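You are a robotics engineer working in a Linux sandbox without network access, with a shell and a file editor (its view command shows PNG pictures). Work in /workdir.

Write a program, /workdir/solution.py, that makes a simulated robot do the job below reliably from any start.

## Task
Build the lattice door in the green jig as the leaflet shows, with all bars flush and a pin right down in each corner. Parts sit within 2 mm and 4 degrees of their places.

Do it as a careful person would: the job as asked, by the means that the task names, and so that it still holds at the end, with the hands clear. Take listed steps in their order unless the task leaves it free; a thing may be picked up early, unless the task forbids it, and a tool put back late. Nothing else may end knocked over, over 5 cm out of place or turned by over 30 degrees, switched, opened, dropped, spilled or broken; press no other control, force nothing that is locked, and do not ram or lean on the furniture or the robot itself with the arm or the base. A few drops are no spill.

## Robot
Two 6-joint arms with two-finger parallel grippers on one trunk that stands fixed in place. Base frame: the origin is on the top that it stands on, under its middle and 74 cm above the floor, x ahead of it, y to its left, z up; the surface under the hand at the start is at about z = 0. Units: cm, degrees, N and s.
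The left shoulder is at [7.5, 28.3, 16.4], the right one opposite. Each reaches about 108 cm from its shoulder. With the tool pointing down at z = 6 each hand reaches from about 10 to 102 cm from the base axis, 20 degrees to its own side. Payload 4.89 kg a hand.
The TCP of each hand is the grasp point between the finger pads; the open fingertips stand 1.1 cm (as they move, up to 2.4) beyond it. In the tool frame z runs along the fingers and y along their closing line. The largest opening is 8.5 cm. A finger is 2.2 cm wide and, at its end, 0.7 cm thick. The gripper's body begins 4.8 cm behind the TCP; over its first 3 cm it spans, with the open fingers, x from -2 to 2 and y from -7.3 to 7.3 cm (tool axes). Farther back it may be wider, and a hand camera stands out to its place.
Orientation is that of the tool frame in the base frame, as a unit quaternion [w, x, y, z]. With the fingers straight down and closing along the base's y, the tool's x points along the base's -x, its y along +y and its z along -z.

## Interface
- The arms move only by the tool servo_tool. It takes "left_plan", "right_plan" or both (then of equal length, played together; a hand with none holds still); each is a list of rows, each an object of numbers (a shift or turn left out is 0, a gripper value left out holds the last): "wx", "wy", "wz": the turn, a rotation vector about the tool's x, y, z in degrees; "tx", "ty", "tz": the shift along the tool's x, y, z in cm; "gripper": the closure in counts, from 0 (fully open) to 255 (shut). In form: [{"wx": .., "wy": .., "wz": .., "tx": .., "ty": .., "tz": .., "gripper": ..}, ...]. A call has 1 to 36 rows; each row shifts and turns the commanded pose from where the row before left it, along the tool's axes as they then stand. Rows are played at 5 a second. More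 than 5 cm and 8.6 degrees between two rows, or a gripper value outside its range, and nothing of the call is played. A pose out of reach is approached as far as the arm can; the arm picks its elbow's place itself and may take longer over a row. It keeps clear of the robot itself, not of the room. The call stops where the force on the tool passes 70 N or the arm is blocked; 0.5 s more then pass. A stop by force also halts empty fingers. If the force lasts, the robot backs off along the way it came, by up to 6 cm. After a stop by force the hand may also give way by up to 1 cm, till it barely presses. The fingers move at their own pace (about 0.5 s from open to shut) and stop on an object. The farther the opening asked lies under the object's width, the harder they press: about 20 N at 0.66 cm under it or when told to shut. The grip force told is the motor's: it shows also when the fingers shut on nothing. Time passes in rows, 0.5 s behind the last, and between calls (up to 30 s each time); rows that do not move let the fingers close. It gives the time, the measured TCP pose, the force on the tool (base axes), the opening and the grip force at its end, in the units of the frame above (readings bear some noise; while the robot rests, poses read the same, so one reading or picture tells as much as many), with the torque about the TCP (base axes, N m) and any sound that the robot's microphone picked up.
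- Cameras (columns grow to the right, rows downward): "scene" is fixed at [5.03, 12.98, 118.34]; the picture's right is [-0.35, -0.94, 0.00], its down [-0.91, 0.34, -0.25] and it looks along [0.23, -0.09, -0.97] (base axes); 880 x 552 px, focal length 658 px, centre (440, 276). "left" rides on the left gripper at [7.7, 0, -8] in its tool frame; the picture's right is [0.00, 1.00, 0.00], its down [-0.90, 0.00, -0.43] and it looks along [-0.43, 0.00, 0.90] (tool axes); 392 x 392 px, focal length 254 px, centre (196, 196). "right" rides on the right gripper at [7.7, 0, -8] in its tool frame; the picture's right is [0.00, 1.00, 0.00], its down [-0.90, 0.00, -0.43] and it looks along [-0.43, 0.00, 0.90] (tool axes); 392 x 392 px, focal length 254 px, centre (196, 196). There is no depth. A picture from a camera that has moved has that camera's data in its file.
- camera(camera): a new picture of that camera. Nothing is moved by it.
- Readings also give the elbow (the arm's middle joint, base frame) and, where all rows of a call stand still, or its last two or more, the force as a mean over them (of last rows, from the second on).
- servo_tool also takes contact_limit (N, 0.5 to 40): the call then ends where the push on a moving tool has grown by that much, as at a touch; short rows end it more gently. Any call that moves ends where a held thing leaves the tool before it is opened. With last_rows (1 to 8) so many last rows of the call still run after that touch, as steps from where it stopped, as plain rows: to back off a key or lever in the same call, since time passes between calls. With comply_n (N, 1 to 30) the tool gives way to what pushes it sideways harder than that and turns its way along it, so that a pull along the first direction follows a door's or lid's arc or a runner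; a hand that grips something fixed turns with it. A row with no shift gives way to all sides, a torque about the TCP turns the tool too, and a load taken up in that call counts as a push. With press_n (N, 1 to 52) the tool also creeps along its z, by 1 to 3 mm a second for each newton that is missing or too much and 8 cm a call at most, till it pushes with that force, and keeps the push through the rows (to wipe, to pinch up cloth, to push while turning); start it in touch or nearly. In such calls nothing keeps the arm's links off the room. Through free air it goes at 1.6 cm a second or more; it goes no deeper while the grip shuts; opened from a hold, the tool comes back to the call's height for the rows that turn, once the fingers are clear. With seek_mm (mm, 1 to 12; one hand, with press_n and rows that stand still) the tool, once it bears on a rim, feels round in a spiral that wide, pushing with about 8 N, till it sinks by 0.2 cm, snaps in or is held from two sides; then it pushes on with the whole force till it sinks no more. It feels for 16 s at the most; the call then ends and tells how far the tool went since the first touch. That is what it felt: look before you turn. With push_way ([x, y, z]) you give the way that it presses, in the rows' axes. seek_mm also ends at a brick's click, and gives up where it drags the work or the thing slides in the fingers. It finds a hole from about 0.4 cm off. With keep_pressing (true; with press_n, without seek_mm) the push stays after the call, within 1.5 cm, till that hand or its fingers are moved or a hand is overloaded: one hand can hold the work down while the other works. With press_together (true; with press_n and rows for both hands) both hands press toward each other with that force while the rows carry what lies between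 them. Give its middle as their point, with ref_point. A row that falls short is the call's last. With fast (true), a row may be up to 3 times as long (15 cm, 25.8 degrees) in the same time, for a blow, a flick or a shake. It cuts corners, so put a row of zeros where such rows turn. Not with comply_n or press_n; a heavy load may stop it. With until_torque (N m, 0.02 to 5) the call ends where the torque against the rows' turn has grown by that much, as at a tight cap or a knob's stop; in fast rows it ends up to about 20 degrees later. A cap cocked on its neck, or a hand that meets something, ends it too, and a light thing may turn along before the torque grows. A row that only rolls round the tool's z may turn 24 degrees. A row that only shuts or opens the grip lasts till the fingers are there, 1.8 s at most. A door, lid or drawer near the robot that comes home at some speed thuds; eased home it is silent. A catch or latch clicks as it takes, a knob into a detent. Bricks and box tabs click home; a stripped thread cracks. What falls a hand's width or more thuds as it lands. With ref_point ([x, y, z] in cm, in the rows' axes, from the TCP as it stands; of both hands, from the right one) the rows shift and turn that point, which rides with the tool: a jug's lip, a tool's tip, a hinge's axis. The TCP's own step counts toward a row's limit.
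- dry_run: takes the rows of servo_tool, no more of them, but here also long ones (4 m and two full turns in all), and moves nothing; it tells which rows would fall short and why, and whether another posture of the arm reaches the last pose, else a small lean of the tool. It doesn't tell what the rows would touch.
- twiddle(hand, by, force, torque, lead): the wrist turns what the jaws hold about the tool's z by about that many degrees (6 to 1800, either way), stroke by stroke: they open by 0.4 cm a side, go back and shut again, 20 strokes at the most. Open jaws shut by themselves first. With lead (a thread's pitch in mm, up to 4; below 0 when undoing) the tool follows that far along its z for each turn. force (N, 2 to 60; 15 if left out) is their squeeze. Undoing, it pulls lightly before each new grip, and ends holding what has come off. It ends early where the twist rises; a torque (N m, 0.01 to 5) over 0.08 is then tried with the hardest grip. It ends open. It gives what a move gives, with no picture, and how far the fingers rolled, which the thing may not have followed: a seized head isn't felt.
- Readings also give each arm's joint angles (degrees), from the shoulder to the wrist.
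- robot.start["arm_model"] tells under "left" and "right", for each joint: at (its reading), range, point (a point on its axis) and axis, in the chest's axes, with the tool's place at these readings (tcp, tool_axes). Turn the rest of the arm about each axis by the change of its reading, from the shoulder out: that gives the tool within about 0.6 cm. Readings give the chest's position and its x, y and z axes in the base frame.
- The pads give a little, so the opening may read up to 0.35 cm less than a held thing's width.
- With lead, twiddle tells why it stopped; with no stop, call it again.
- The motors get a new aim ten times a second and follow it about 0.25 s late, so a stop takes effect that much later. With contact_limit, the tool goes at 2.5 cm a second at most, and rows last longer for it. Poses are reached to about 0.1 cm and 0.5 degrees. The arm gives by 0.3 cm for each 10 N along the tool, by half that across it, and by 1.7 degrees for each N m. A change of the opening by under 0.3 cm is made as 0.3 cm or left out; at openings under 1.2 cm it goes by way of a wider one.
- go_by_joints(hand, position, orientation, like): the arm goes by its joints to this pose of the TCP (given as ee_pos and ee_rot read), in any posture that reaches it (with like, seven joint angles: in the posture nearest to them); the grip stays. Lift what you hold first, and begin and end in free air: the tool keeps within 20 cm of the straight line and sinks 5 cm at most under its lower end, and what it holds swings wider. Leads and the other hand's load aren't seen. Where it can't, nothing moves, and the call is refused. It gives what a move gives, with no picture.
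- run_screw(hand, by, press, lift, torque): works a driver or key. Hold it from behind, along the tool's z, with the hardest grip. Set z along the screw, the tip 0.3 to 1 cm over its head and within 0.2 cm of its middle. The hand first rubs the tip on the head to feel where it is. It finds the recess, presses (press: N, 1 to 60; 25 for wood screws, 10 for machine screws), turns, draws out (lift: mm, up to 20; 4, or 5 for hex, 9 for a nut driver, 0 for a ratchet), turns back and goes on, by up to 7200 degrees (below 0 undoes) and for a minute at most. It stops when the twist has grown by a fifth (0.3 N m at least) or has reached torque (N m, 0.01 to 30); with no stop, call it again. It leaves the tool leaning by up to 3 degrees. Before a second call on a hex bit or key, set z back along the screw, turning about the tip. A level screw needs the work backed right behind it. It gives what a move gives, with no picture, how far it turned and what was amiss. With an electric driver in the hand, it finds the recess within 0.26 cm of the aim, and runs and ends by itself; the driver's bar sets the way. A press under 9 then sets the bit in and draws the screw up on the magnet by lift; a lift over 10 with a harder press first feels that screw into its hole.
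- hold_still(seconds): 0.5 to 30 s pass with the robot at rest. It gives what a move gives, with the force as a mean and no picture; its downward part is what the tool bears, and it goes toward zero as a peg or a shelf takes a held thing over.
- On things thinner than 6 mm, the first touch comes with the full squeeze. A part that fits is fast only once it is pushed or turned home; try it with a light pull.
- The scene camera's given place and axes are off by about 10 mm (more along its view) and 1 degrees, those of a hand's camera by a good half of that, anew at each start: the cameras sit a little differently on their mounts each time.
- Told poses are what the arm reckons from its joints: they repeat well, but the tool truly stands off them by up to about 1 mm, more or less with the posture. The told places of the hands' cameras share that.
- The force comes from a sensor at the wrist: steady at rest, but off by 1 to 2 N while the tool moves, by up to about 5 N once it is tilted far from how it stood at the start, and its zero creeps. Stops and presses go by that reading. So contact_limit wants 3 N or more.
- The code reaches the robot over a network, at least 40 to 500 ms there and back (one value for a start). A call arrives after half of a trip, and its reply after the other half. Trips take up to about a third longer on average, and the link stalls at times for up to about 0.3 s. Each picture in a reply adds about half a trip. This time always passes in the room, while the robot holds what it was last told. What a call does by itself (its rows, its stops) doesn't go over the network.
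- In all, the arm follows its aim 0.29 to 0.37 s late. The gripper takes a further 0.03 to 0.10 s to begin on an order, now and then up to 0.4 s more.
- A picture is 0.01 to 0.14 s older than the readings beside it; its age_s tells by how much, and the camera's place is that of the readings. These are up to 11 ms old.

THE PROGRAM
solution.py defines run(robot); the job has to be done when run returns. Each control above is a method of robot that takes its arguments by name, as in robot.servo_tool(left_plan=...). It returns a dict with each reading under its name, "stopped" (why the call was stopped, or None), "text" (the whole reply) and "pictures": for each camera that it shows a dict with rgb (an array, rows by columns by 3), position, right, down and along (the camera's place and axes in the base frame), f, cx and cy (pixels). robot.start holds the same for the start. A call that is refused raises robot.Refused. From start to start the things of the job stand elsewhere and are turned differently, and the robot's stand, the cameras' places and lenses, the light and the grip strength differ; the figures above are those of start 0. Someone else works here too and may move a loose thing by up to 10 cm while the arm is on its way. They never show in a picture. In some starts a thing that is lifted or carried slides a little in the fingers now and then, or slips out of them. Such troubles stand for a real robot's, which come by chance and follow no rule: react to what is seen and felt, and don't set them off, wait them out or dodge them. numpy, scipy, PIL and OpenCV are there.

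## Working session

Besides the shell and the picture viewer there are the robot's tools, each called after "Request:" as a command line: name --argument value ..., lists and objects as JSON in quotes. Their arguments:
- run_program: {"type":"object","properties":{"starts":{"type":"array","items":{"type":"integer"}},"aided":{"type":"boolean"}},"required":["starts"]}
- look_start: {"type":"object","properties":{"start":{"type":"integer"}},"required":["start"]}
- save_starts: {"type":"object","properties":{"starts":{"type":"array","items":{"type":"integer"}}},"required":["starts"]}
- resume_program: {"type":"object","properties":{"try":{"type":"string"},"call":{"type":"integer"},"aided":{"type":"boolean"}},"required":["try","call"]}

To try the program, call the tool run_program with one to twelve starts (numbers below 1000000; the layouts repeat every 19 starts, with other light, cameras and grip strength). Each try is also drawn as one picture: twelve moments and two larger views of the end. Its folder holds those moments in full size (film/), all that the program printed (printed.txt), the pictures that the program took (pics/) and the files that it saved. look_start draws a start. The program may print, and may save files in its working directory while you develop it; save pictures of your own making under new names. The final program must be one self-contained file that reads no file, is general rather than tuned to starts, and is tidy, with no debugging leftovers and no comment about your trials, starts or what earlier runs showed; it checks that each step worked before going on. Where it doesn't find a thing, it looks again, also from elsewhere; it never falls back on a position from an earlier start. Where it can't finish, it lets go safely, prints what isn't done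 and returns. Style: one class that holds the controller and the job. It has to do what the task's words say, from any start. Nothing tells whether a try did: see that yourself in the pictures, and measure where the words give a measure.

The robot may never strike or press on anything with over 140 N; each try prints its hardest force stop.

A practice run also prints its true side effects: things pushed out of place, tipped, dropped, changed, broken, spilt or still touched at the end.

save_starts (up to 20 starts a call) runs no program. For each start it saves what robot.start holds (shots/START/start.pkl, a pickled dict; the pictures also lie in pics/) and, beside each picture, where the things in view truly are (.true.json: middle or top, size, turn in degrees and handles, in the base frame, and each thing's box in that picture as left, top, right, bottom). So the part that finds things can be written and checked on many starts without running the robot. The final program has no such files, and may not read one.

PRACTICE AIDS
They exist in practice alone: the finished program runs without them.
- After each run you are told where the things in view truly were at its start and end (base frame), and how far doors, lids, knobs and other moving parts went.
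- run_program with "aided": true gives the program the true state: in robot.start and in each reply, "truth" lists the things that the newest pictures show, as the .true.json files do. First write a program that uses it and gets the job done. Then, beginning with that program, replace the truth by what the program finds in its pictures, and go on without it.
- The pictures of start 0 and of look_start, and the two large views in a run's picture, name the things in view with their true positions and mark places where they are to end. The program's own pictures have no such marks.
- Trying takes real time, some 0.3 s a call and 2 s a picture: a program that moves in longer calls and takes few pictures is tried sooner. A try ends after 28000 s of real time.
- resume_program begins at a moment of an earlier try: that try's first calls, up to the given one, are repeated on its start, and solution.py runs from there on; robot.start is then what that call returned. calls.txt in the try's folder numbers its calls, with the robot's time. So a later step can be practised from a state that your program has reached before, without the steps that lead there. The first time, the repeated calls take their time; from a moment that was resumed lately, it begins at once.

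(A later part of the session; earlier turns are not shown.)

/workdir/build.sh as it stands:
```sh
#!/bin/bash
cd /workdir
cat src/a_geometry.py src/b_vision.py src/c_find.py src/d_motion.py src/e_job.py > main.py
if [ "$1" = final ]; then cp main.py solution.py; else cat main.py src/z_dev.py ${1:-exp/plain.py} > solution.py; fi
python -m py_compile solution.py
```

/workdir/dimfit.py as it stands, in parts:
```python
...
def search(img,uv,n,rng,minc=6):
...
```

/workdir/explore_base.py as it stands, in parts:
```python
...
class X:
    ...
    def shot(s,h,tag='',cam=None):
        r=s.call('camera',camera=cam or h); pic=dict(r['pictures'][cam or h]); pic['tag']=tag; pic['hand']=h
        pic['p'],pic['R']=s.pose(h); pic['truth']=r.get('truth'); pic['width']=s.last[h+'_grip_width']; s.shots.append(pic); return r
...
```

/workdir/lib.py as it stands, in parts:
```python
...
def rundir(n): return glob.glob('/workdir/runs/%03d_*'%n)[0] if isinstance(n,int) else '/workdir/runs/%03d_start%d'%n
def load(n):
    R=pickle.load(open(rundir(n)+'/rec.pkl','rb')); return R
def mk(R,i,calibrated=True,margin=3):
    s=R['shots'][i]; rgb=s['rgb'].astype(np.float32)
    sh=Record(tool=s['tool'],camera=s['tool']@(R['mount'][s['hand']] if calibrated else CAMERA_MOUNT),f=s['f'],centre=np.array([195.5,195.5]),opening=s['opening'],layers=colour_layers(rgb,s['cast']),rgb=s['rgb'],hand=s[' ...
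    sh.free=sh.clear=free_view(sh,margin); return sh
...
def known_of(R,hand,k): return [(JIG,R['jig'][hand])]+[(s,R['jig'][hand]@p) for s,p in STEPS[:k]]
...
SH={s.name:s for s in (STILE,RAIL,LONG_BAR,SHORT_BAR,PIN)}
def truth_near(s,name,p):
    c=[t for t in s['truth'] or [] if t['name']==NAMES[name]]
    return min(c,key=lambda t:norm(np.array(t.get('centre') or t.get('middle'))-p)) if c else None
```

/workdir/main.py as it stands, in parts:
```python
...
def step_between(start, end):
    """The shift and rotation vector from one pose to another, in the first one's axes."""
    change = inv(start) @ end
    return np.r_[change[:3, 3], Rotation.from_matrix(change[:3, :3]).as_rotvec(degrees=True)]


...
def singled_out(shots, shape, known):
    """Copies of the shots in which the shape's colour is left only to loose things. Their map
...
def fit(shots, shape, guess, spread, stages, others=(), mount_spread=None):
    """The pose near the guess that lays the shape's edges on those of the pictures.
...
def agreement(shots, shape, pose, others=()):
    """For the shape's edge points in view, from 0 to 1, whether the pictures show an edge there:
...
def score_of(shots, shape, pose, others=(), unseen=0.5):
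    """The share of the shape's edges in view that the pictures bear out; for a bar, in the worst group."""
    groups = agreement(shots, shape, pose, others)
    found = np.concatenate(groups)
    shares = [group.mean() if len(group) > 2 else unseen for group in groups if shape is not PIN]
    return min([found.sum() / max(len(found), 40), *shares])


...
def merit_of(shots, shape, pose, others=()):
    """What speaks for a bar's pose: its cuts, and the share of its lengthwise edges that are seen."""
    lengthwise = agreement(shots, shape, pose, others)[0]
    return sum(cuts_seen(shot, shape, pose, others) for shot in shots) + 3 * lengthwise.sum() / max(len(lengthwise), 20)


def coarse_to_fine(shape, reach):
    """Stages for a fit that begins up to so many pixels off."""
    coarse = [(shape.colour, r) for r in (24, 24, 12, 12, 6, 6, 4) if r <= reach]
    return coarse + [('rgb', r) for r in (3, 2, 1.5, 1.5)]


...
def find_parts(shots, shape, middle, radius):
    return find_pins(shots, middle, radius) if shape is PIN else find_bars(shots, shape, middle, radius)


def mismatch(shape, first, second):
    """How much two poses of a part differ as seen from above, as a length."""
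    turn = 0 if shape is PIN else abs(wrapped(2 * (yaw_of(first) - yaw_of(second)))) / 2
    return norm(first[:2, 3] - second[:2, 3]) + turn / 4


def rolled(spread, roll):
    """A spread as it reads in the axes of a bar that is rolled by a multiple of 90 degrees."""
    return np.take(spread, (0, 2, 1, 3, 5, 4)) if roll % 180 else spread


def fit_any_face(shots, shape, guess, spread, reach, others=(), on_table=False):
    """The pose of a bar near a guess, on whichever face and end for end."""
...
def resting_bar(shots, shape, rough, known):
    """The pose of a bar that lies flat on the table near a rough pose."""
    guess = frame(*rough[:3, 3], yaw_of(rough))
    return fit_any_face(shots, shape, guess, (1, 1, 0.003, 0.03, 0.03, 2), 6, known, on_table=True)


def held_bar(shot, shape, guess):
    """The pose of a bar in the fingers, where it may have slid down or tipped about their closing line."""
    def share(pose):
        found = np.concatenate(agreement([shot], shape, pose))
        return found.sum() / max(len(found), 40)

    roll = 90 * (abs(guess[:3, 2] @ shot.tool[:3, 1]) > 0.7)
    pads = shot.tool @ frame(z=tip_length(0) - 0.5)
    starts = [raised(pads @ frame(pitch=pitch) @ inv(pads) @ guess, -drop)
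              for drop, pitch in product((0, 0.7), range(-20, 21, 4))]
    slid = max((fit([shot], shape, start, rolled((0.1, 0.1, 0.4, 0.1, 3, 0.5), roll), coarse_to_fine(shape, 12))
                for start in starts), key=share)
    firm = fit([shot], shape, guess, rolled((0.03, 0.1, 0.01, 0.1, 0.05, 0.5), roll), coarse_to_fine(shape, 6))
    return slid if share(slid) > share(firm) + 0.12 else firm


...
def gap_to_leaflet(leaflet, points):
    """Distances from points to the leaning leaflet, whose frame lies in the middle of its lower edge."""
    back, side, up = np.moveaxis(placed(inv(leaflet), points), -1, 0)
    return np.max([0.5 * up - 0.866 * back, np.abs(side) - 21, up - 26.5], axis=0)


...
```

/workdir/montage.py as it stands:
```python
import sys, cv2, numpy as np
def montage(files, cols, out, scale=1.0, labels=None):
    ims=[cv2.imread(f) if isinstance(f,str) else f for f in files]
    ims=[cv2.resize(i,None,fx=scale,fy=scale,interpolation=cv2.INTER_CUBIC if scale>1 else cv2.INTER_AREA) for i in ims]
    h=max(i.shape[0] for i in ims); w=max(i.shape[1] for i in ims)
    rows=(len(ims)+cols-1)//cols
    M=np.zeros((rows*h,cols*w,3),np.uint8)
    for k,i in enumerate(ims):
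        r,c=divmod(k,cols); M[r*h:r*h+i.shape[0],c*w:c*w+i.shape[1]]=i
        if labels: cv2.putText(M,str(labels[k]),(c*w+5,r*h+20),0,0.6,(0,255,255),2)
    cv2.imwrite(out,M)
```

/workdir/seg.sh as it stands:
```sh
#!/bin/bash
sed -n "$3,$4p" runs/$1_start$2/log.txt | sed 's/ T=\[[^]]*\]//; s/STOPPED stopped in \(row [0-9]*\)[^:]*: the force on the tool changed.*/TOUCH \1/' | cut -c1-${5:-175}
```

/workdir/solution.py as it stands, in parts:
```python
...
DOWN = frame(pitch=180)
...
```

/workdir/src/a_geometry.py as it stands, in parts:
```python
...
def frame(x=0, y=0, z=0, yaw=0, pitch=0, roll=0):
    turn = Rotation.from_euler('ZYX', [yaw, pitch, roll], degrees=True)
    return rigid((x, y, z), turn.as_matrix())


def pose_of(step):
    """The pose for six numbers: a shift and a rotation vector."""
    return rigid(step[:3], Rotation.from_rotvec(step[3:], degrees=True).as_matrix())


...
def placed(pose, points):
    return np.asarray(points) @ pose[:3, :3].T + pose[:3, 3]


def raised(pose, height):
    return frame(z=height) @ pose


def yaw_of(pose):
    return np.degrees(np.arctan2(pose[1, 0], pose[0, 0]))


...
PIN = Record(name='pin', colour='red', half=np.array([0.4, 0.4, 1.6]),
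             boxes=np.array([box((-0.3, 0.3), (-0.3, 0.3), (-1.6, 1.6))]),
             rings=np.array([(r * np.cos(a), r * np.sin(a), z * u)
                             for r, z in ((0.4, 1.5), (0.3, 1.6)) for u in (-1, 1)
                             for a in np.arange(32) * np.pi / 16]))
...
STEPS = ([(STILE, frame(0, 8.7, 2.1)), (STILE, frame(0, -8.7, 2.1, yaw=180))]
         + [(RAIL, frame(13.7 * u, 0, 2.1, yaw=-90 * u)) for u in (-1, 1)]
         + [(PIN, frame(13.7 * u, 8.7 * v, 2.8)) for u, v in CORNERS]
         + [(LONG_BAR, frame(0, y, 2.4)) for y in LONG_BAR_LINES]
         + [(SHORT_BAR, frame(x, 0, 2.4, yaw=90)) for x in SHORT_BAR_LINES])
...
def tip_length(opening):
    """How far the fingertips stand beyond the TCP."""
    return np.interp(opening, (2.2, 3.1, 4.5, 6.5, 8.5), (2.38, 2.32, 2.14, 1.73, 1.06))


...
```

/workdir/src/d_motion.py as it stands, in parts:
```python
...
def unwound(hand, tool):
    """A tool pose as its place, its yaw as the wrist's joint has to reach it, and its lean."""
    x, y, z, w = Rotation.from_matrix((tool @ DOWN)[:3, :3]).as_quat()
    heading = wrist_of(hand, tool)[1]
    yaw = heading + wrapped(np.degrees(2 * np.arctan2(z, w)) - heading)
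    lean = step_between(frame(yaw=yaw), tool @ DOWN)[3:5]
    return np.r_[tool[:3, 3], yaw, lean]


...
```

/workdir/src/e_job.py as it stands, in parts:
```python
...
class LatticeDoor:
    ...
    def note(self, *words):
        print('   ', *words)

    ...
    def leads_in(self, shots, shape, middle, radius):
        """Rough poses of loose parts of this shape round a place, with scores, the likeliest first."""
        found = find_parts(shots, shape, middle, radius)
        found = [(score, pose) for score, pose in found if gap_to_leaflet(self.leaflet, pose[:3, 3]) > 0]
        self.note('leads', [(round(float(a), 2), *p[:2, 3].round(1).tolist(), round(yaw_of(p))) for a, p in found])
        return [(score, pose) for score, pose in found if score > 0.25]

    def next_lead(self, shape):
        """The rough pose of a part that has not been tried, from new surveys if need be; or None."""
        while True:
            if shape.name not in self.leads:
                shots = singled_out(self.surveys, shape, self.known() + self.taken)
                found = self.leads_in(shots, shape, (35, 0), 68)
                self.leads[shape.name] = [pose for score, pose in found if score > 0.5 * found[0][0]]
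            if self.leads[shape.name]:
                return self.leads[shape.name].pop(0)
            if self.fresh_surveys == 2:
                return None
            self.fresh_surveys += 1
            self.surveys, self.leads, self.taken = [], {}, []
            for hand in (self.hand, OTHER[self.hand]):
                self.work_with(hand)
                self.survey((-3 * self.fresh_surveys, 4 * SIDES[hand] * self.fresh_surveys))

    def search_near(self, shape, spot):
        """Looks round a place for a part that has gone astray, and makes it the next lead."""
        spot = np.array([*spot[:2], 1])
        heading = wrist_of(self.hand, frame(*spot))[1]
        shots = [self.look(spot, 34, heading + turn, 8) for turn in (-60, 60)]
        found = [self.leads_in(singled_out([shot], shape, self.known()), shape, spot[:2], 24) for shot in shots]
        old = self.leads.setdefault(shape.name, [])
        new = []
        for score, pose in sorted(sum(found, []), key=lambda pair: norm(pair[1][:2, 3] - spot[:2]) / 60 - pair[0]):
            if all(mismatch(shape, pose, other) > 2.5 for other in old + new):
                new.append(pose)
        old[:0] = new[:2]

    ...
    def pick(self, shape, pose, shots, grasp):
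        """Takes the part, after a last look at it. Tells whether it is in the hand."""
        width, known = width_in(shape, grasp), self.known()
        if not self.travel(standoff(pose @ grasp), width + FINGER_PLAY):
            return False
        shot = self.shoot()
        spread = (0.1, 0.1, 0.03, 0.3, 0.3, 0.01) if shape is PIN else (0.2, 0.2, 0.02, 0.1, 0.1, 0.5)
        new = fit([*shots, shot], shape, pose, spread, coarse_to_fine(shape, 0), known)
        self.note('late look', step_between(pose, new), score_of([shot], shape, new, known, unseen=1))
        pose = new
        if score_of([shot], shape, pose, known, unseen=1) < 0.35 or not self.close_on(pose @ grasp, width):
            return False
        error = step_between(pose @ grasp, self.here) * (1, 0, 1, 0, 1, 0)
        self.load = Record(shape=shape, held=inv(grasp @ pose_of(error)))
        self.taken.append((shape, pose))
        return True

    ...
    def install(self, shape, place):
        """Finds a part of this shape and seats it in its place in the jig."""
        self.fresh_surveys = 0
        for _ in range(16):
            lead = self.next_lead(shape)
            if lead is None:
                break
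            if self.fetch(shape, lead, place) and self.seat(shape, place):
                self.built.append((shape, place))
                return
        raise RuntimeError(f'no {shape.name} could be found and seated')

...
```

```bash
cd /workdir && cat > f8.py <<'E'
exec(open('lib.py').read())
import re
from multiprocessing import Pool
SP=(1, 1, 0.003, 0.03, 0.03, 2)
def work(a):
    run,st=a
    d=rundir((run,st)); R=load((run,st)); L=open(d+'/log.txt').read().split('\n'); out=[]
    for k,l in enumerate(L):
        if not (l.startswith('    seen') and L[k-1].startswith('    leads') and 'shot' in L[k-2]): continue
        i=int(L[k-2].split()[-1]); s=R['shots'][i]
        if s['k']>=15: continue
        shape=STEPS[s['k']][0]
        if shape is PIN: continue
        p=pose_of(np.array(re.search(r'\[([^]]*)\]',l)[1].split(),float))
        t=truth_near(s,shape.name,p[:3,3])
        if t is None or norm(np.array(t['centre'])-p[:3,3])>1: continue
        leads=eval(L[k-1].strip()[6:]); ld=min(leads,key=lambda a:norm(np.array(a[1:3])-p[:2,3]))
        g=frame(*p[:3,3],yaw_of(p)); e=placed(inv(g),(ld[1],ld[2],p[2,3]))
        known=known_of(R,s['hand'],s['k']); shots=singled_out([mk(R,i)],shape,known)
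        row=[]
        for dx in (-0.9,-0.45,0,0.45,0.9):
            q=fit_any_face(shots,shape,g@frame(x=dx,y=0.08,yaw=0.8),SP,6,known,on_table=True)
            row.append((placed(inv(g),q[:3,3])[0],q[2,2],merit_of(shots,shape,q,known),score_of(shots,shape,q,known)))
        out.append((st,i,shape.name,e[0],np.array(row)))
    return out
if __name__=='__main__':
    jobs=[(16,int(d.split('start')[1])) for d in glob.glob('runs/016_start*')]
    with Pool(2) as p: res=sum(p.map(work,jobs),[])
    pickle.dump(res,open('f8.pkl','wb'))
E
time python f8.py; cat > t.py <<'E'
import pickle,numpy as np
np.set_printoptions(precision=2,suppress=True,linewidth=190)
res=pickle.load(open('f8.pkl','rb'))
for n in ('stile','rail','long bar','short bar'):
    rr=[r for r in res if r[2]==n]; e=np.array([r[3] for r in rr]); A=np.array([r[4] for r in rr])
    bad=(np.abs(A[...,0])>0.1)|(A[...,1]<0.9)
    print(n,len(rr),'rough err',np.percentile(np.abs(e),[50,90,100]),'bad per dx',bad.sum(0),'bad & score>.72',(bad&(A[...,3]>0.72)).sum(0))
    for sl in (slice(0,3),slice(1,4),slice(2,5)):
        for w in (0,2):
            key=(A[...,2]+w*A[...,3])[:,sl]; print('   ',sl,w,bad[:,sl][np.arange(len(rr)),key.argmax(1)].sum(),end='')
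    print()
E
python t.py
```

```text
stile 28 rough err [0.21 0.37 0.56] bad per dx [20  0  0  0 19] bad & score>.72 [0 0 0 0 0]
    slice(0, 3, None) 0 6    slice(0, 3, None) 2 0    slice(1, 4, None) 0 0    slice(1, 4, None) 2 0    slice(2, 5, None) 0 4    slice(2, 5, None) 2 0
rail 25 rough err [0.08 0.13 0.17] bad per dx [23  0  0  0 24] bad & score>.72 [0 0 0 0 0]
    slice(0, 3, None) 0 0    slice(0, 3, None) 2 0    slice(1, 4, None) 0 0    slice(1, 4, None) 2 0    slice(2, 5, None) 0 0    slice(2, 5, None) 2 0
long bar 37 rough err [0.08 0.22 0.45] bad per dx [35  3  0  4 36] bad & score>.72 [5 2 0 0 8]
    slice(0, 3, None) 0 0    slice(0, 3, None) 2 0    slice(1, 4, None) 0 0    slice(1, 4, None) 2 0    slice(2, 5, None) 0 1    slice(2, 5, None) 2 0
short bar 52 rough err [0.09 0.23 0.48] bad per dx [52  0  0  0 52] bad & score>.72 [0 0 0 0 0]
    slice(0, 3, None) 0 0    slice(0, 3, None) 2 0    slice(1, 4, None) 0 0    slice(1, 4, None) 2 0    slice(2, 5, None) 0 0    slice(2, 5, None) 2 0
real	6m2.983s
user	11m48.692s
sys	0m0.898s
```

```bash
cd /workdir && cat > f9.py <<'E'
exec(open('lib.py').read())
import re
from multiprocessing import Pool
def held_bar2(shot, shape, guess, sx):
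    def share(pose):
        found = np.concatenate(agreement([shot], shape, pose))
        return found.sum() / max(len(found), 40)
    roll = 90 * (abs(guess[:3, 2] @ shot.tool[:3, 1]) > 0.7)
    pads = shot.tool @ frame(z=tip_length(0) - 0.5)
    starts = [raised(pads @ frame(pitch=pitch) @ inv(pads) @ guess, -drop)
              for drop, pitch in product((0, 0.7), range(-28, 29, 4))]
    slid = max((fit([shot], shape, start, rolled((sx, 0.1, 0.4, 0.1, 3, 0.5), roll), coarse_to_fine(shape, 12))
                for start in starts), key=share)
    firm = fit([shot], shape, guess, rolled((0.03, 0.1, 0.01, 0.1, 0.05, 0.5), roll), coarse_to_fine(shape, 6))
    return slid, share(slid), share(firm)
def work(a):
    run,st=a
    d=rundir(a); R=load(a); L=open(d+'/log.txt').read().split('\n'); out=[]
    for k,l in enumerate(L):
        if not l.startswith('    in hand'): continue
        i=int(L[k-1].split()[-1]); s=R['shots'][i]; e=np.array(re.search(r'\[([^]]*)\]',l)[1].split(),float)
        if not (abs(e[4])>1 or abs(e[2])>0.1): continue
        g=s['tool']@s['load'][1]; t=truth_near(s,s['load'][0],g[:3,3])
        if t is None: continue
        sh=mk(R,i); txt='%d/%d %d %s truth tilt %s:'%(run,st,i,s['load'][0],t['tilt'])
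        eg=g[:3,:3].T@(g[:3,3]-t['centre']); txt+=' guess x %.2f z %.2f'%(eg[0],eg[2])
        for sx in (0.1,0.03,0.01):
            p,a1,a2=held_bar2(sh,SH[s['load'][0]],g,sx)
            er=p[:3,:3].T@(p[:3,3]-t['centre'])
            txt+=' | tilt %.1f x %.2f z %.2f (%.2f/%.2f)'%(abs(np.degrees(np.arcsin(p[2,0]))),er[0],er[2],a1,a2)
        out.append(txt)
    return out
if __name__=='__main__':
    jobs=[(16,int(d.split('start')[1])) for d in glob.glob('runs/016_start*')]
    with Pool(2) as p: res=sum(p.map(work,jobs),[])
    print('\n'.join(res))
E
time python f9.py
```

```text
16/3 33 rail truth tilt 0: guess x 0.01 z 0.06 | tilt 1.2 x 0.00 z -0.02 (0.91/0.74) | tilt 0.6 x -0.03 z -0.00 (0.91/0.74) | tilt 1.2 x -0.00 z -0.01 (0.90/0.74)
16/3 55 long bar truth tilt 16: guess x -0.05 z 0.12 | tilt 16.1 x -0.09 z -0.03 (0.98/0.38) | tilt 15.9 x -0.10 z -0.03 (0.99/0.38) | tilt 15.7 x -0.12 z -0.03 (0.99/0.38)
16/6 58 long bar truth tilt 20: guess x 0.05 z 0.75 | tilt 19.8 x -0.04 z 0.01 (0.97/0.45) | tilt 18.1 x -0.13 z -0.09 (0.86/0.45) | tilt 17.9 x -0.14 z -0.10 (0.85/0.45)
16/4 64 long bar truth tilt 2: guess x 0.02 z 0.12 | tilt 2.8 x 0.05 z -0.14 (0.93/0.75) | tilt 2.9 x 0.03 z -0.14 (0.89/0.75) | tilt 2.7 x 0.01 z -0.09 (0.89/0.75)
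16/4 70 short bar truth tilt 2: guess x 0.07 z 0.22 | tilt 2.5 x 0.07 z -0.03 (0.99/0.61) | tilt 2.4 x 0.09 z -0.04 (0.99/0.61) | tilt 2.4 x 0.09 z -0.04 (0.99/0.61)
16/4 76 short bar truth tilt 1: guess x -0.02 z 0.19 | tilt 3.0 x -0.18 z -0.01 (0.97/0.63) | tilt 2.9 x -0.17 z -0.02 (0.98/0.63) | tilt 2.9 x -0.17 z -0.02 (0.98/0.63)
16/13 84 short bar truth tilt 2: guess x -0.05 z 0.19 | tilt 3.7 x -0.18 z -0.03 (0.97/0.70) | tilt 3.2 x -0.12 z -0.02 (0.97/0.70) | tilt 3.6 x -0.17 z -0.04 (0.97/0.70)
16/13 86 short bar truth tilt 3: guess x -0.16 z 0.07 | tilt 4.5 x -0.18 z -0.04 (0.96/0.79) | tilt 4.5 x -0.15 z -0.06 (0.95/0.79) | tilt 4.4 x -0.14 z -0.06 (0.95/0.79)
16/13 90 short bar truth tilt 1: guess x 0.05 z 0.09 | tilt 2.0 x 0.15 z -0.06 (0.96/0.82) | tilt 2.0 x 0.14 z -0.06 (0.95/0.82) | tilt 2.0 x 0.13 z -0.06 (0.95/0.82)
16/13 93 short bar truth tilt 4: guess x 0.02 z 0.45 | tilt 4.2 x 0.03 z -0.02 (0.97/0.55) | tilt 4.2 x 0.04 z -0.02 (0.97/0.55) | tilt 4.2 x 0.04 z -0.02 (0.97/0.55)
16/12 28 stile truth tilt 22: guess x 0.13 z -0.02 | tilt 21.3 x -0.09 z -0.21 (0.90/0.21) | tilt 20.5 x 0.02 z -0.19 (0.88/0.21) | tilt 20.1 x -0.15 z -0.44 (0.85/0.21)
16/15 74 short bar truth tilt 4: guess x -0.13 z 0.81 | tilt 5.0 x -0.15 z 0.04 (0.93/0.50) | tilt 4.2 x -0.07 z 0.09 (0.93/0.50) | tilt 4.2 x -0.07 z 0.09 (0.93/0.50)
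16/7 31 rail truth tilt 27: guess x 0.02 z 0.18 | tilt 25.7 x 0.03 z -0.13 (0.90/0.25) | tilt 25.8 x 0.05 z -0.09 (0.89/0.25) | tilt 25.5 x 0.02 z -0.15 (0.89/0.25)
real	0m20.662s
user	0m37.493s
sys	0m0.793s
```

```bash
cd /workdir && n=$(grep -n 'shot 84$' runs/016_start13/log.txt | cut -d: -f1); ./seg.sh 016 13 $((n-3)) $((n+70)) 190; grep -n 'leads\|^==' runs/016_start13/log.txt | sed -n 1,45p | cut -c1-260
```

```text
    at grasp [-0.054 -0.034 -0.007  0.23  -0.107 -0.362]
  #294 r[1]  t=589 p=[44.29, -48.55, 2.62] F=[-0.36, 0.14, 0.72] w=1.19/43.4  
  #295 r[12]  t=593 p=[36.83, -19.46, 9.6] F=[-0.1, -0.2, 0.0] w=1.19/43.6  
  #296 shot 84
    in hand [-0.124  0.035 -0.236  0.003 -3.858 -0.027] 0.97 [ 0.  0. -0.] -0.01
  #297 r[2]  t=595 p=[37.23, -19.4, 9.78] F=[-1.0, 0.0, 0.4] w=1.19/44.5  
  #298 shot 85
    in hand [-0.002  0.002  0.     0.     0.002 -0.001] 0.99 [  -0.    0. -180.] -0.0
  #299 r[8] {'contact_limit': 7} t=600 p=[37.26, -19.45, 5.66] F=[-0.5, -0.1, -0.1] w=1.19/43.2 TOUCH row 7
    down [ 0.047 -0.008  1.141 -0.105 -0.309  0.036] 0
  #300 r[13] {'press_n': 7} t=603 p=[37.3, -19.47, 5.35] F=[-2.7, -0.6, 6.5] w=1.19/43.6  
    wiggled [ 0.104 -0.028  0.814 -0.105 -0.767  0.036]
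  #301 r[13] {'press_n': 7} t=607 p=[37.28, -19.5, 5.35] F=[-2.5, -0.2, 6.2] w=1.19/43.9  
    wiggled [ 0.076 -0.049  0.823  0.006 -0.538 -0.083]
  #302 r[13] {'press_n': 7} t=610 p=[37.13, -19.53, 5.22] F=[-7.2, 0.8, 8.0] w=1.19/43.5  
    wiggled [-0.083 -0.079  0.701  0.006 -0.309 -0.083]
  #303 r[4]  t=612 p=[37.39, -19.44, 9.57] F=[-0.7, 0.0, -0.2] w=1.19/43.5  
  #304 shot 86
    in hand [-0.019  0.002 -0.123  0.031 -4.553 -0.161] 0.96 [  0.  -0. 180.] -0.02
  #305 r[2]  t=615 p=[37.47, -19.43, 9.73] F=[-0.3, -0.1, 0.2] w=1.19/43.6  
  #306 shot 87
    in hand [-0.003  0.001  0.     0.     0.003  0.026] 0.96 [0. 0. 0.] -0.0
  #307 r[8] {'contact_limit': 7} t=619 p=[37.39, -19.44, 5.74] F=[-0.2, 0.1, 0.2] w=1.19/43.4 TOUCH row 5
    down [-0.028  0.004  1.301  0.167  0.079  0.116] 0
  #308 r[13] {'press_n': 7} t=623 p=[37.31, -19.46, 5.01] F=[-3.7, -0.2, 1.9] w=1.19/43.3  
    wiggled [-0.112 -0.02   0.576  0.053  0.193  0.124]
  #309 r[13] {'press_n': 7} t=626 p=[37.3, -19.48, 4.41] F=[-6.0, -1.5, 7.3] w=1.19/43.8  
    wiggled [-0.11  -0.045 -0.039 -0.061 -0.15   0.132]
  #310 r[3]  t=628 p=[37.35, -19.44, 5.93] F=[-0.3, -0.1, 0.3] w=1.93/0.0  
  #311 r[1]  t=630 p=[37.36, -19.44, 5.93] F=[-0.32, -0.12, 0.2] w=0.0/34.2  
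  #312 r[2] {'contact_limit': 10} t=631 p=[36.18, -19.37, 5.73] F=[0.2, 0.0, 0.5] w=0.0/34.4  
  #313 r[5] {'press_n': 10} t=633 p=[36.18, -19.38, 5.52] F=[-2.86, 0.21, 8.69] w=0.0/34.3  
    top 0.00485896646922912
== done short bar at call 313 (real 2175 s, cpu 56 s)
  #314 r[15]  t=637 p=[39.6, -67.96, 10.35] F=[-0.4, -0.5, -0.3] w=8.5/0.1  
  #315 shot 88
    leads [(0.99, 40.0, -65.4, 84), (0.9, 44.4, -52.8, -6), (0.25, 57.2, -51.8, 14)]
    seen [ 39.94  -65.548   0.6    -0.      0.     83.88 ] 1.0
    grasp 1.4441950694885506 [   1.9     0.     -1.98   -0.     -0.   -180.  ]
  #316 r[3]  t=641 p=[39.75, -67.46, 7.29] F=[-0.1, -0.2, 0.0] w=1.93/0.0  
  #317 shot 89
    late look [ 0.001  0.011 -0.001  0.001  0.007  0.03 ] 1.0
  #318 r[10] {'contact_limit': 6} t=645 p=[39.75, -67.43, 2.53] F=[-0.1, 0.4, 0.4] w=1.93/0.1  
    at grasp [0.007 0.021 0.049 0.246 0.075 0.072]
  #319 r[1]  t=646 p=[39.75, -67.43, 2.53] F=[-0.01, 0.39, 0.58] w=1.19/43.8  
  #320 r[19]  t=651 p=[36.65, -10.58, 9.42] F=[-0.1, -0.6, 0.5] w=1.19/43.8  
  #321 shot 90
    in hand [ 0.098 -0.036 -0.155  0.003  2.114  0.047] 0.96 [   0.   -0. -180.] 0.0
  #322 r[9] {'contact_limit': 7} t=656 p=[37.03, -10.71, 5.52] F=[-1.2, 0.1, 0.0] w=1.19/43.7 TOUCH row 6
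    down [ 0.01   0.051  1.115 -0.347 -0.145  0.101] 0
  #323 r[13] {'press_n': 7} t=659 p=[37.01, -10.65, 4.5] F=[-0.9, -0.3, 0.7] w=1.19/43.6  
    wiggled [ 0.026 -0.009  0.091 -0.347 -0.03   0.101]
  #324 r[3]  t=661 p=[37.1, -10.7, 6.11] F=[-0.4, -0.2, -0.1] w=1.89/0.0  
  #325 r[1]  t=662 p=[37.07, -10.7, 6.11] F=[-0.41, -0.07, -0.28] w=0.0/35.2  
  #326 r[3] {'contact_limit': 10} t=664 p=[36.55, -10.61, 5.62] F=[-0.1, 0.3, 0.5] w=0.0/34.7  
  #327 r[5] {'press_n': 10} t=666 p=[36.53, -10.62, 5.42] F=[-2.36, -0.82, 8.47] w=0.0/33.3  
    top 0.023025862167613376
== done short bar at call 327 (real 2282 s, cpu 59 s)
  #328 r[15]  t=670 p=[50.98, -2.88, 10.19] F=[-0.6, 0.1, 0.7] w=8.5/0.0  
  #329 shot 91
    leads [(0.98, 51.4, -5.4, -80)]
    seen [ 51.498  -5.425   0.6    -0.     -0.    -80.234] 1.0
    grasp 1.5333455899227904 [   1.9     0.     -1.98   -0.     -0.   -180.  ]
  #330 r[3]  t=674 p=[51.15, -3.51, 7.17] F=[-0.4, 0.1, 0.8] w=1.93/0.1  
  #331 shot 92
    late look [ 0.008 -0.007  0.001  0.     0.009 -0.025] 0.914416789015134
  #332 r[10] {'contact_limit': 6} t=678 p=[51.23, -3.58, 2.63] F=[-0.2, 0.0, 0.6] w=1.93/0.0  
    at grasp [ 0.029 -0.055 -0.049  0.074  0.096 -0.237]
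  #333 r[1]  t=679 p=[51.23, -3.58, 2.62] F=[-0.24, -0.11, 0.57] w=1.19/43.4  
  #334 r[17]  t=684 p=[36.75, -23.44, 9.67] F=[-0.3, 0.0, 0.3] w=1.19/43.8  
  #335 shot 93
    in hand [ 0.005 -0.038 -0.473  0.001  4.284  0.036] 0.97 [-0. -0.  0.] -0.0
  #336 r[2]  t=686 p=[37.03, -23.44, 10.01] F=[0.0, -0.5, 0.2] w=1.19/44.0  
  #337 shot 94
63:== prepared at call 56 (real 289 s, cpu 6 s)
64:    leads [(0.9, 30.4, 7.8, 4), (0.89, 40.6, 14.4, 2), (0.33, 37.2, -43.6, 6), (0.32, 45.8, -36.8, -2)]
67:    leads [(0.9, 30.4, 7.8, 4), (0.58, 40.8, 14.4, 2)]
86:== done stile at call 69 (real 415 s, cpu 13 s)
89:    leads [(0.86, 41.2, 14.6, 2)]
97:    leads [(0.89, 35.9, 12.3, 2), (0.18, 14.5, 14.3, -14), (0.17, 15.3, 8.7, 18)]
122:== done stile at call 89 (real 589 s, cpu 18 s)
123:    leads [(0.95, 41.4, -43.2, 6), (0.94, 41.6, -36.6, -2), (0.67, 45.4, 14.6, 0)]
127:    leads [(0.96, 41.6, -36.8, -2), (0.95, 41.4, -43.2, 6)]
146:== done rail at call 103 (real 730 s, cpu 25 s)
149:    leads [(0.95, 41.6, -36.6, -2)]
170:== done rail at call 117 (real 841 s, cpu 28 s)
171:    leads [(1.0, 51.6, 13.6, 0), (1.0, 25.2, 12.2, 0), (1.0, 36.2, 14.2, 0), (0.86, 9.8, -27.6, 0), (0.75, 24.0, -47.8, 0), (0.72, 23.9, -44.3, 0), (0.49, 26.5, -52.8, 0)]
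174:    leads []
177:    leads []
180:    leads []
184:    leads [(0.69, 9.8, -27.6, 0)]
209:== done pin at call 144 (real 978 s, cpu 30 s)
213:    leads [(0.99, 26.9, -53.1, 0), (0.98, 24.6, -47.9, 0), (0.96, 24.6, -43.9, 0)]
238:== done pin at call 165 (real 1088 s, cpu 31 s)
242:    leads [(1.0, 24.2, -44.2, 0)]
267:== done pin at call 186 (real 1201 s, cpu 33 s)
295:    leads [(1.0, 43.5, -29.0, 0), (1.0, 43.5, -1.5, 0), (0.98, 25.5, -29.2, 0), (0.82, 26.4, -52.6, 0), (0.77, 26.4, -1.2, 0)]
299:    leads [(1.0, 43.3, -28.9, 0)]
304:    leads [(1.0, 43.7, -1.6, 0)]
310:    leads [(1.0, 26.4, -28.6, 0)]
317:    leads [(1.0, 27.1, -52.9, 0)]
342:== done pin at call 247 (real 1475 s, cpu 36 s)
343:    leads [(0.95, 37.0, 22.6, 0), (0.89, 34.2, 18.6, -2), (0.88, 37.4, 31.2, 12), (0.38, 40.4, -60.8, 84), (0.29, 36.4, -48.6, 0), (0.25, 45.6, -52.6, -6), (0.24, 51.2, -3.2, -80)]
347:    leads [(0.94, 36.8, 22.6, 0), (0.87, 34.2, 18.6, -2), (0.59, 36.8, 31.2, 14)]
366:== done long bar at call 261 (real 1610 s, cpu 42 s)
369:    leads [(0.91, 34.2, 18.6, -2), (0.62, 37.6, 31.4, 14)]
388:== done long bar at call 274 (real 1727 s, cpu 45 s)
391:    leads [(0.85, 37.4, 31.2, 12)]
410:== done long bar at call 287 (real 1847 s, cpu 48 s)
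411:    leads [(0.97, 42.2, -48.6, 0), (0.96, 39.8, -65.4, 84), (0.95, 51.4, -5.4, -80), (0.92, 44.2, -52.4, -6), (0.54, 22.8, -46.0, -90), (0.54, 25.0, -46.0, -90)]
415:    leads [(0.99, 42.4, -48.6, 0), (0.93, 44.0, -52.4, -6), (0.35, 40.0, -65.2, 84), (0.22, 38.2, -67.8, 70), (0.2, 41.2, -68.8, -82), (0.16, 36.6, -68.6, 60)]
455:== done short bar at call 313 (real 2175 s, cpu 56 s)
458:    leads [(0.99, 40.0, -65.4, 84), (0.9, 44.4, -52.8, -6), (0.25, 57.2, -51.8, 14)]
479:== done short bar at call 327 (real 2282 s, cpu 59 s)
482:    leads [(0.98, 51.4, -5.4, -80)]
504:== done short bar at call 342 (real 2371 s, cpu 62 s)
507:    leads [(0.95, 44.6, -52.6, -6)]
526:== done short bar at call 355 (real 2451 s, cpu 65 s)
```

```bash
cd /workdir && cat > f9.py <<'E'
exec(open('lib.py').read())
import re
from multiprocessing import Pool
def held_bar2(shot, shape, guess):
    def share(pose):
        found = np.concatenate(agreement([shot], shape, pose))
        return found.sum() / max(len(found), 40)
    roll = 90 * (abs(guess[:3, 2] @ shot.tool[:3, 1]) > 0.7)
    pads = shot.tool @ frame(z=tip_length(0) - 0.5)
    starts = [raised(pads @ frame(pitch=pitch) @ inv(pads) @ guess, -drop)
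              for drop, pitch in product((0, 0.7), range(-28, 29, 4))]
    slid = max((fit([shot], shape, start, rolled((0.1, 0.1, 0.4, 0.1, 3, 0.5), roll), coarse_to_fine(shape, 12))
                for start in starts), key=share)
    shift = (inv(slid) @ pads - inv(guess) @ pads)[0, 3]
    sunk = fit([shot], shape, slid @ frame(x=shift), rolled((0.005, 0.1, 0.4, 0.1, 3, 0.5), roll), coarse_to_fine(shape, 6))
    firm = fit([shot], shape, guess, rolled((0.03, 0.1, 0.01, 0.1, 0.05, 0.5), roll), coarse_to_fine(shape, 6))
    return [(p,share(p)) for p in (firm,sunk,slid)]
def work(a):
    run,st=a
    d=rundir(a); R=load(a); L=open(d+'/log.txt').read().split('\n'); out=[]
    for k,l in enumerate(L):
        if not l.startswith('    in hand'): continue
        try: i=int(L[k-1].split()[-1])
        except: continue
        s=R['shots'][i]; e=np.array(re.search(r'\[([^]]*)\]',l)[1].split(),float)
        if not (abs(e[4])>1 or abs(e[2])>0.1) or not s.get('load'): continue
        g=s['tool']@s['load'][1]; t=truth_near(s,s['load'][0],g[:3,3])
        if t is None: continue
        sh=mk(R,i); txt='%d/%d %d %s truth tilt %s:'%(run,st,i,s['load'][0],t['tilt'])
        for p,a1 in held_bar2(sh,SH[s['load'][0]],g):
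            er=p[:3,:3].T@(p[:3,3]-t['centre'])
            txt+=' | tilt %.1f x %.2f z %.2f (%.2f)'%(abs(np.degrees(np.arcsin(p[2,0]))),er[0],er[2],a1)
        out.append(txt)
    return out
def safe(a):
    try: return work(a)
    except Exception as e: return [str(a)+' '+repr(e)[:60]]
if __name__=='__main__':
    jobs=[(int(d[5:8]),int(d.split('start')[1])) for d in sorted(glob.glob('runs/01[0-6]_start*'))]
    with Pool(2) as p: res=sum(p.map(safe,jobs),[])
    print('\n'.join(res))
E
time python f9.py
```

```text
(10, 0) FileNotFoundError(2, 'No such file or directory')
(10, 1) FileNotFoundError(2, 'No such file or directory')
(10, 2) FileNotFoundError(2, 'No such file or directory')
(10, 3) FileNotFoundError(2, 'No such file or directory')
15/16 39 short bar truth tilt 10: | tilt 0.4 x 0.12 z 1.25 (0.55) | tilt 9.3 x 0.33 z -0.14 (0.93) | tilt 10.3 x 0.07 z -0.05 (0.98)
16/12 28 stile truth tilt 22: | tilt 0.2 x 0.12 z -0.02 (0.21) | tilt 22.4 x 0.05 z -0.19 (0.74) | tilt 21.3 x -0.09 z -0.21 (0.90)
16/13 84 short bar truth tilt 2: | tilt 0.2 x -0.05 z 0.19 (0.70) | tilt 2.6 x -0.03 z -0.00 (0.96) | tilt 3.7 x -0.18 z -0.03 (0.97)
16/13 86 short bar truth tilt 3: | tilt 0.0 x -0.16 z 0.06 (0.79) | tilt 3.6 x -0.14 z 0.04 (0.93) | tilt 4.5 x -0.18 z -0.04 (0.96)
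16/13 90 short bar truth tilt 1: | tilt 0.1 x 0.04 z 0.09 (0.82) | tilt 1.2 x 0.04 z -0.02 (0.94) | tilt 2.0 x 0.15 z -0.06 (0.96)
16/13 93 short bar truth tilt 4: | tilt 0.1 x 0.02 z 0.45 (0.55) | tilt 3.9 x -0.01 z -0.01 (0.96) | tilt 4.2 x 0.03 z -0.02 (0.97)
16/15 74 short bar truth tilt 4: | tilt 0.1 x -0.13 z 0.81 (0.50) | tilt 4.3 x -0.06 z 0.06 (0.94) | tilt 5.0 x -0.15 z 0.04 (0.93)
16/3 33 rail truth tilt 0: | tilt 0.0 x -0.02 z 0.06 (0.74) | tilt 0.8 x 0.01 z -0.05 (0.89) | tilt 1.2 x 0.00 z -0.02 (0.91)
16/3 55 long bar truth tilt 16: | tilt 0.1 x -0.04 z 0.12 (0.38) | tilt 16.9 x -0.14 z 0.19 (0.92) | tilt 16.1 x -0.09 z -0.03 (0.98)
16/4 64 long bar truth tilt 2: | tilt 0.0 x 0.03 z 0.12 (0.75) | tilt 2.7 x 0.03 z -0.10 (0.90) | tilt 2.8 x 0.05 z -0.14 (0.93)
16/4 70 short bar truth tilt 2: | tilt 0.0 x 0.07 z 0.22 (0.61) | tilt 2.6 x 0.08 z -0.05 (0.99) | tilt 2.5 x 0.07 z -0.03 (0.99)
16/4 76 short bar truth tilt 1: | tilt 0.1 x -0.02 z 0.19 (0.63) | tilt 2.0 x -0.01 z 0.00 (0.95) | tilt 3.0 x -0.18 z -0.01 (0.97)
16/6 58 long bar truth tilt 20: | tilt 0.1 x 0.05 z 0.75 (0.45) | tilt 17.5 x -0.17 z -0.12 (0.85) | tilt 19.8 x -0.04 z 0.01 (0.97)
16/7 31 rail truth tilt 27: | tilt 0.4 x 0.02 z 0.18 (0.25) | tilt 26.2 x 0.14 z 0.06 (0.81) | tilt 25.7 x 0.03 z -0.13 (0.90)
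real	0m9.715s
user	0m15.254s
sys	0m1.325s
```

```bash
cd /workdir && cp -r src old/src_v3 && python - <<'E'
import re
def sub(path, old, new):
    s=open(path).read(); assert s.count(old)==1,(path,old,s.count(old)); open(path,'w').write(s.replace(old,new))
sub('src/c_find.py','''    guess = frame(*rough[:3, 3], yaw_of(rough))
    return fit_any_face(shots, shape, guess, (1, 1, 0.003, 0.03, 0.03, 2), 6, known, on_table=True)
''','''    guesses = [frame(*rough[:3, 3], yaw_of(rough)) @ frame(x=shift) for shift in (-0.45, 0, 0.45)]
    poses = [fit_any_face(shots, shape, guess, (1, 1, 0.003, 0.03, 0.03, 2), 6, known, on_table=True)
             for guess in guesses]
    return max(poses, key=lambda pose: merit_of(shots, shape, pose, known) + 2 * score_of(shots, shape, pose, known))
''')
sub('src/c_find.py','''    """The pose of a bar in the fingers, where it may have slid down or tipped about their closing line."""
''','''    """The pose of a bar in the fingers, where it may have slid down or tipped about their closing line.
    One that has hardly tipped cannot have slid lengthwise."""
''')
sub('src/c_find.py','range(-20, 21, 4)','range(-28, 29, 4)')
sub('src/c_find.py','''                for start in starts), key=share)
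    firm''','''                for start in starts), key=share)
    if slid[:3, 0] @ guess[:3, 0] > np.cos(np.radians(6)):
        start = slid @ frame(x=(inv(slid) @ pads - inv(guess) @ pads)[0, 3])
        slid = fit([shot], shape, start, rolled((0.005, 0.1, 0.4, 0.1, 3, 0.5), roll), coarse_to_fine(shape, 6))
    firm''')
sub('src/e_job.py','''        found = find_parts(shots, shape, middle, radius)
        found = [(score, pose) for score, pose in found if gap_to_leaflet(self.leaflet, pose[:3, 3]) > 0]
        self.note('leads', [(round(float(a), 2), *p[:2, 3].round(1).tolist(), round(yaw_of(p))) for a, p in found])
        return [(score, pose) for score, pose in found if score > 0.25]
''','''        seated_pins = [pose for kind, pose in self.known() if kind is PIN]
        found = find_parts(shots, shape, middle, radius)
        self.note('leads', [(round(float(a), 2), *p[:2, 3].round(1).tolist(), round(yaw_of(p))) for a, p in found])
        return [(score, pose) for score, pose in found
                if score > 0.25 and gap_to_leaflet(self.leaflet, pose[:3, 3]) > 0
                and all(mismatch(PIN, pose, pin) > 1.2 for pin in seated_pins)]
''')
sub('src/e_job.py','score > 0.5 * found[0][0]','score > 0.4 * found[0][0]')
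sub('src/e_job.py','for _ in range(16):','for _ in range(20):')
sub('src/e_job.py','''        new = fit([*shots, shot], shape, pose, spread, coarse_to_fine(shape, 0), known)
        self.note('late look', step_between(pose, new), score_of([shot], shape, new, known, unseen=1))
        pose = new
''','''        pose = fit([*shots, shot], shape, pose, spread, coarse_to_fine(shape, 0), known)
        self.note('late look', score_of([shot], shape, pose, known, unseen=1))
''')
E
cat > strip.py <<'E'
import ast
src=open('main.py').read(); lines=src.split('\n'); drop=set()
for node in ast.walk(ast.parse(src)):
    if isinstance(node,ast.Expr) and isinstance(node.value,ast.Call) and getattr(node.value.func,'attr','')=='note':
        drop|=set(range(node.lineno,node.end_lineno+1))
    if isinstance(node,ast.FunctionDef) and node.name=='note':
        drop|=set(range(node.lineno,node.end_lineno+2))
open('solution.py','w').write('\n'.join(l for k,l in enumerate(lines,1) if k not in drop))
E
sed -i 's/then cp main.py solution.py;/then python strip.py;/' build.sh && ./build.sh final && grep -n 'note\|print' solution.py; wc solution.py; awk 'length>120' solution.py; python -m pyflakes solution.py; python t3.py | tail -32
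```

```text
1512:            print('The door is built.')
1515:            print(f'Stopped: {problem}. Not in place: {", ".join(missing) or "nothing"}.')
 1523  9477 75758 solution.py
    """Ways to hold a bar by any face, each with its cost. Unless the face is its top, room is left for a second hand."""
    hand over 2.1687038157286453 [ 4.    1.28  0.   90.   -0.   -0.  ] [  -1.9    -0.     -1.68   -0.     -0.   -180.  ]
rail 180 True
    grasp 10.031897321992497 [ -4.    -1.28   0.   -90.     0.     0.  ]
    hand over 2.1226928021013163 [ -4.    -1.28   0.   -90.     0.     0.  ] [   1.9     0.     -1.68   -0.     -0.   -180.  ]
rail 270 True
    grasp 10.031897321992497 [-4.    1.98  0.   90.    0.   -0.  ]
    hand over 1.1999455951599118 [-4.    1.98  0.   90.    0.   -0.  ] [ 1.9   0.   -1.98  0.    0.    0.  ]
long bar 90 True
    grasp 13.031897321992497 [  -4.     -0.      1.98 -180.     -0.      0.  ]
    hand over 10.259270337241988 [  -4.     -0.      1.98 -180.     -0.      0.  ] [ 4.    1.98 -0.   90.    0.   -0.  ]
    hand over 2.1712272067208684 [ 4.    1.98 -0.   90.    0.   -0.  ] [  -1.9    -0.     -1.98   -0.     -0.   -180.  ]
long bar 180 True
    grasp 10.031897321992497 [ -4.    -1.98   0.   -90.     0.     0.  ]
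    hand over 2.126272989072497 [ -4.    -1.98   0.   -90.     0.     0.  ] [   1.9     0.     -1.98   -0.     -0.   -180.  ]
long bar 270 True
    grasp 10.031897321992497 [-4.    1.98  0.   90.    0.   -0.  ]
   left 15 [38.9 35.7  2.6 10.  -0.  -0. ] 8.53 {}
    hand over 1.1999455951599118 [-4.    1.98  0.   90.    0.   -0.  ] [ 1.9   0.   -1.98  0.    0.    0.  ]
   left 13 [ 37.    1.4  10.4   0.  -45.   -0. ] 1.2 {}
   right 14 [31.1 -4.9 13.9 -0.  45.  -0. ] 3.21 {}
   right 3 [31.1 -1.4 10.4 -0.  45.  -0. ] 3.21 {}
   left 1 [ 37.    1.4  10.4   0.  -45.   -0. ] 3.21 {}
   left 4 [ 37.    5.6  14.6   0.  -45.   -0. ] 3.21 {}
   left 14 [51. 33. 58. -0.  0. -0.] 8.53 {}
short bar 90 True
    grasp 13.031897321992497 [  -4.     -0.      1.98 -180.     -0.      0.  ]
    hand over 10.259270337241988 [  -4.     -0.      1.98 -180.     -0.      0.  ] [ 4.    1.98 -0.   90.    0.   -0.  ]
    hand over 2.1712272067208676 [ 4.    1.98 -0.   90.   -0.   -0.  ] [  -1.9    -0.     -1.98   -0.     -0.   -180.  ]
short bar 180 True
    grasp 10.031897321992497 [ -4.    -1.98   0.   -90.     0.     0.  ]
    hand over 2.126272989072497 [ -4.    -1.98   0.   -90.     0.     0.  ] [   1.9     0.     -1.98   -0.     -0.   -180.  ]
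short bar 270 True
python3.13: No module named pyflakes
```

```bash
cd /workdir && python - <<'E'
p='src/d_motion.py'; s=open(p).read()
old='''    """Ways to hold a bar by any face, each with its cost. Unless the face is its top, room is left for a second hand."""'''
new='''    """Ways to hold a bar by any face, each with its cost.
    Unless the face is its top, room is left for a second hand."""'''
assert old in s; open(p,'w').write(s.replace(old,new))
E
./build.sh final && python - <<'E'
import ast,re,collections
src=open('/workdir/solution.py').read(); t=ast.parse(src)
names=set()
for n in ast.walk(t):
    if isinstance(n,(ast.FunctionDef,ast.ClassDef)): names.add(n.name)
    if isinstance(n,ast.alias): names.add(n.asname or n.name)
    if isinstance(n,ast.Name) and isinstance(n.ctx,ast.Store): names.add(n.id)
    if isinstance(n,ast.Attribute) and isinstance(n.ctx,ast.Store): names.add(n.attr)
    if isinstance(n,ast.arg): names.add(n.arg)
print('once only:',[n for n in names if len(re.findall(r'\b'+n+r'\b',src))<2])
for f in ast.walk(t):
    if isinstance(f,ast.FunctionDef):
        st={n.id for n in ast.walk(f) if isinstance(n,ast.Name) and isinstance(n.ctx,ast.Store)}|{a.arg for a in f.args.args}
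        ld={n.id for n in ast.walk(f) if isinstance(n,ast.Name) and isinstance(n.ctx,ast.Load)}
        if st-ld-{'_'}: print(f.name,st-ld-{'_'})
print(re.findall(r'.*(?:open\(|truth|pickle|start \d|trial).*',src))
E
awk 'length>120' solution.py; grep -n -A12 'def __init__' solution.py | tail -6; grep -n -A22 'def calibrate' solution.py
```

```text
once only: ['__init__']
unwound {'y', 'x'}
search_near {'score'}
[]
958-        self.hand = 'right'
959-        self.load = None
960-        self.surveys, self.leads, self.taken, self.built = [], {}, [], []
961-        self.fresh_surveys = 0
962-
963-    # ------------------------------------------------------------ moving
1131:    def calibrate(self):
1132-        """Measures the jig, the camera's true place on the hand, and at what height the hand feels the table."""
1133-        hand = self.hand
1134-        for turn in (0, 15, -15):
1135-            rough, shots = self.locate_jig(turn)
1136-            if rough is None:
1137-                continue
1138-            self.leaflet = frame(rough[0, 3] + 17, rough[1, 3])
1139-            shots.append(self.look(rough[:3, 3], 34, turn - 50, 15))
1140-            for u, v, yaw in ((-1, 1, -80), (-1, -1, -25), (1, -1, 25), (1, 1, 80)):
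1141-                shots.append(self.look(placed(rough, (12.5 * u, 8.5 * v, PLATE_TOP)), 19, turn + yaw, 5))
1142-            jig = fit(shots, JIG, rough, (3, 3, 0.001, 0.03, 0.03, 3), coarse_to_fine(JIG, 24), mount_spread=(1,) * 6)
1143-            if score_of(shots, JIG, jig) > 0.6 and self.travel(frame(*jig[:2, 3], 4.8, yaw=60) @ DOWN, 0):
1144-                self.table[hand] = self.touch(placed(jig, (0, 0, PLATE_TOP)), 6) - PLATE_TOP
1145-                if abs(self.table[hand]) < 0.5:
1146-                    self.jig[hand], self.mount[hand] = jig, inv(shots[0].tool) @ shots[0].camera
1147-                    self.surveys += shots[:-4]
1148-                    return
1149-        raise RuntimeError('the jig could not be measured')
1150-
1151-    def survey(self, shift=(0, 0)):
1152-        """Looks over the working hand's side of the table."""
1153-        self.surveys += [self.look((*np.add(spot, shift), 0), 38, pitch=20) for spot in SURVEY[self.hand]]
```

```bash
cd /workdir && python - <<'E'
def sub(path, old, new):
    s=open(path).read(); assert s.count(old)==1,(path,old,s.count(old)); open(path,'w').write(s.replace(old,new))
sub('src/d_motion.py',"    x, y, z, w = Rotation.from_matrix((tool @ DOWN)[:3, :3]).as_quat()","    *_, z, w = Rotation.from_matrix((tool @ DOWN)[:3, :3]).as_quat()")
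sub('src/e_job.py',"        for score, pose in sorted(sum(found, [])","        for _, pose in sorted(sum(found, [])")
E
./build.sh final && python t3.py | head -24 && cp solution.py old/final_1.py
```

```text
    leads [(0.87, 36.4, 38.4, -4), (0.84, 28.8, 31.8, -4)]
    seen [36.468 38.457  0.9    0.     0.001 -3.434] 0.96
3.0659103393554688
    grasp 1.081152585221467 [ 0.    0.   -1.68  0.    0.    0.  ]
0.22953462600708008
    leads [(0.79, 26.2, 14.8, -48)]
    seen [ 26.152  15.628   1.3    84.298 -37.244 -37.244] 0.1
    seen [ 26.206  14.524   3.911   0.459   1.585 132.24 ] 0.78
12.594594955444336
    grasp 0.947795201565895 [  -0.     -0.     -1.68   -0.     -0.   -180.  ]
0.3018190860748291
drop view
[(0.77, 29.0, 31.4, -4), (0.77, 33.6, 31.6, 32)]
    leads [(1.0, 24.3, -17.9, 0), (0.99, 20.1, -33.5, 0), (0.98, 26.3, -24.8, 0)]
    seen [ 26.273 -24.775   1.596  -0.004   0.007  58.939] 0.78
0.7724454402923584
    grasp 1.2395708301998882 [-0.35  -0.35  -2.778 -4.712 11.376 44.832]
0.6298079490661621
    leads [(0.98, 24.3, -14.7, 0), (0.95, 24.1, -19.0, 0)]
    seen [ 23.978 -15.567   1.995  -0.002   0.    165.397] 0.73
0.8056612014770508
    grasp 0.0448217448338258 [ -0.     0.    -2.83   0.     0.   135.  ]
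0.6050951480865479
    leads [(1.0, 47.3, -14.3, 0), (1.0, 49.5, -8.0, 0), (0.72, 44.0, -2.2, 0)]
```

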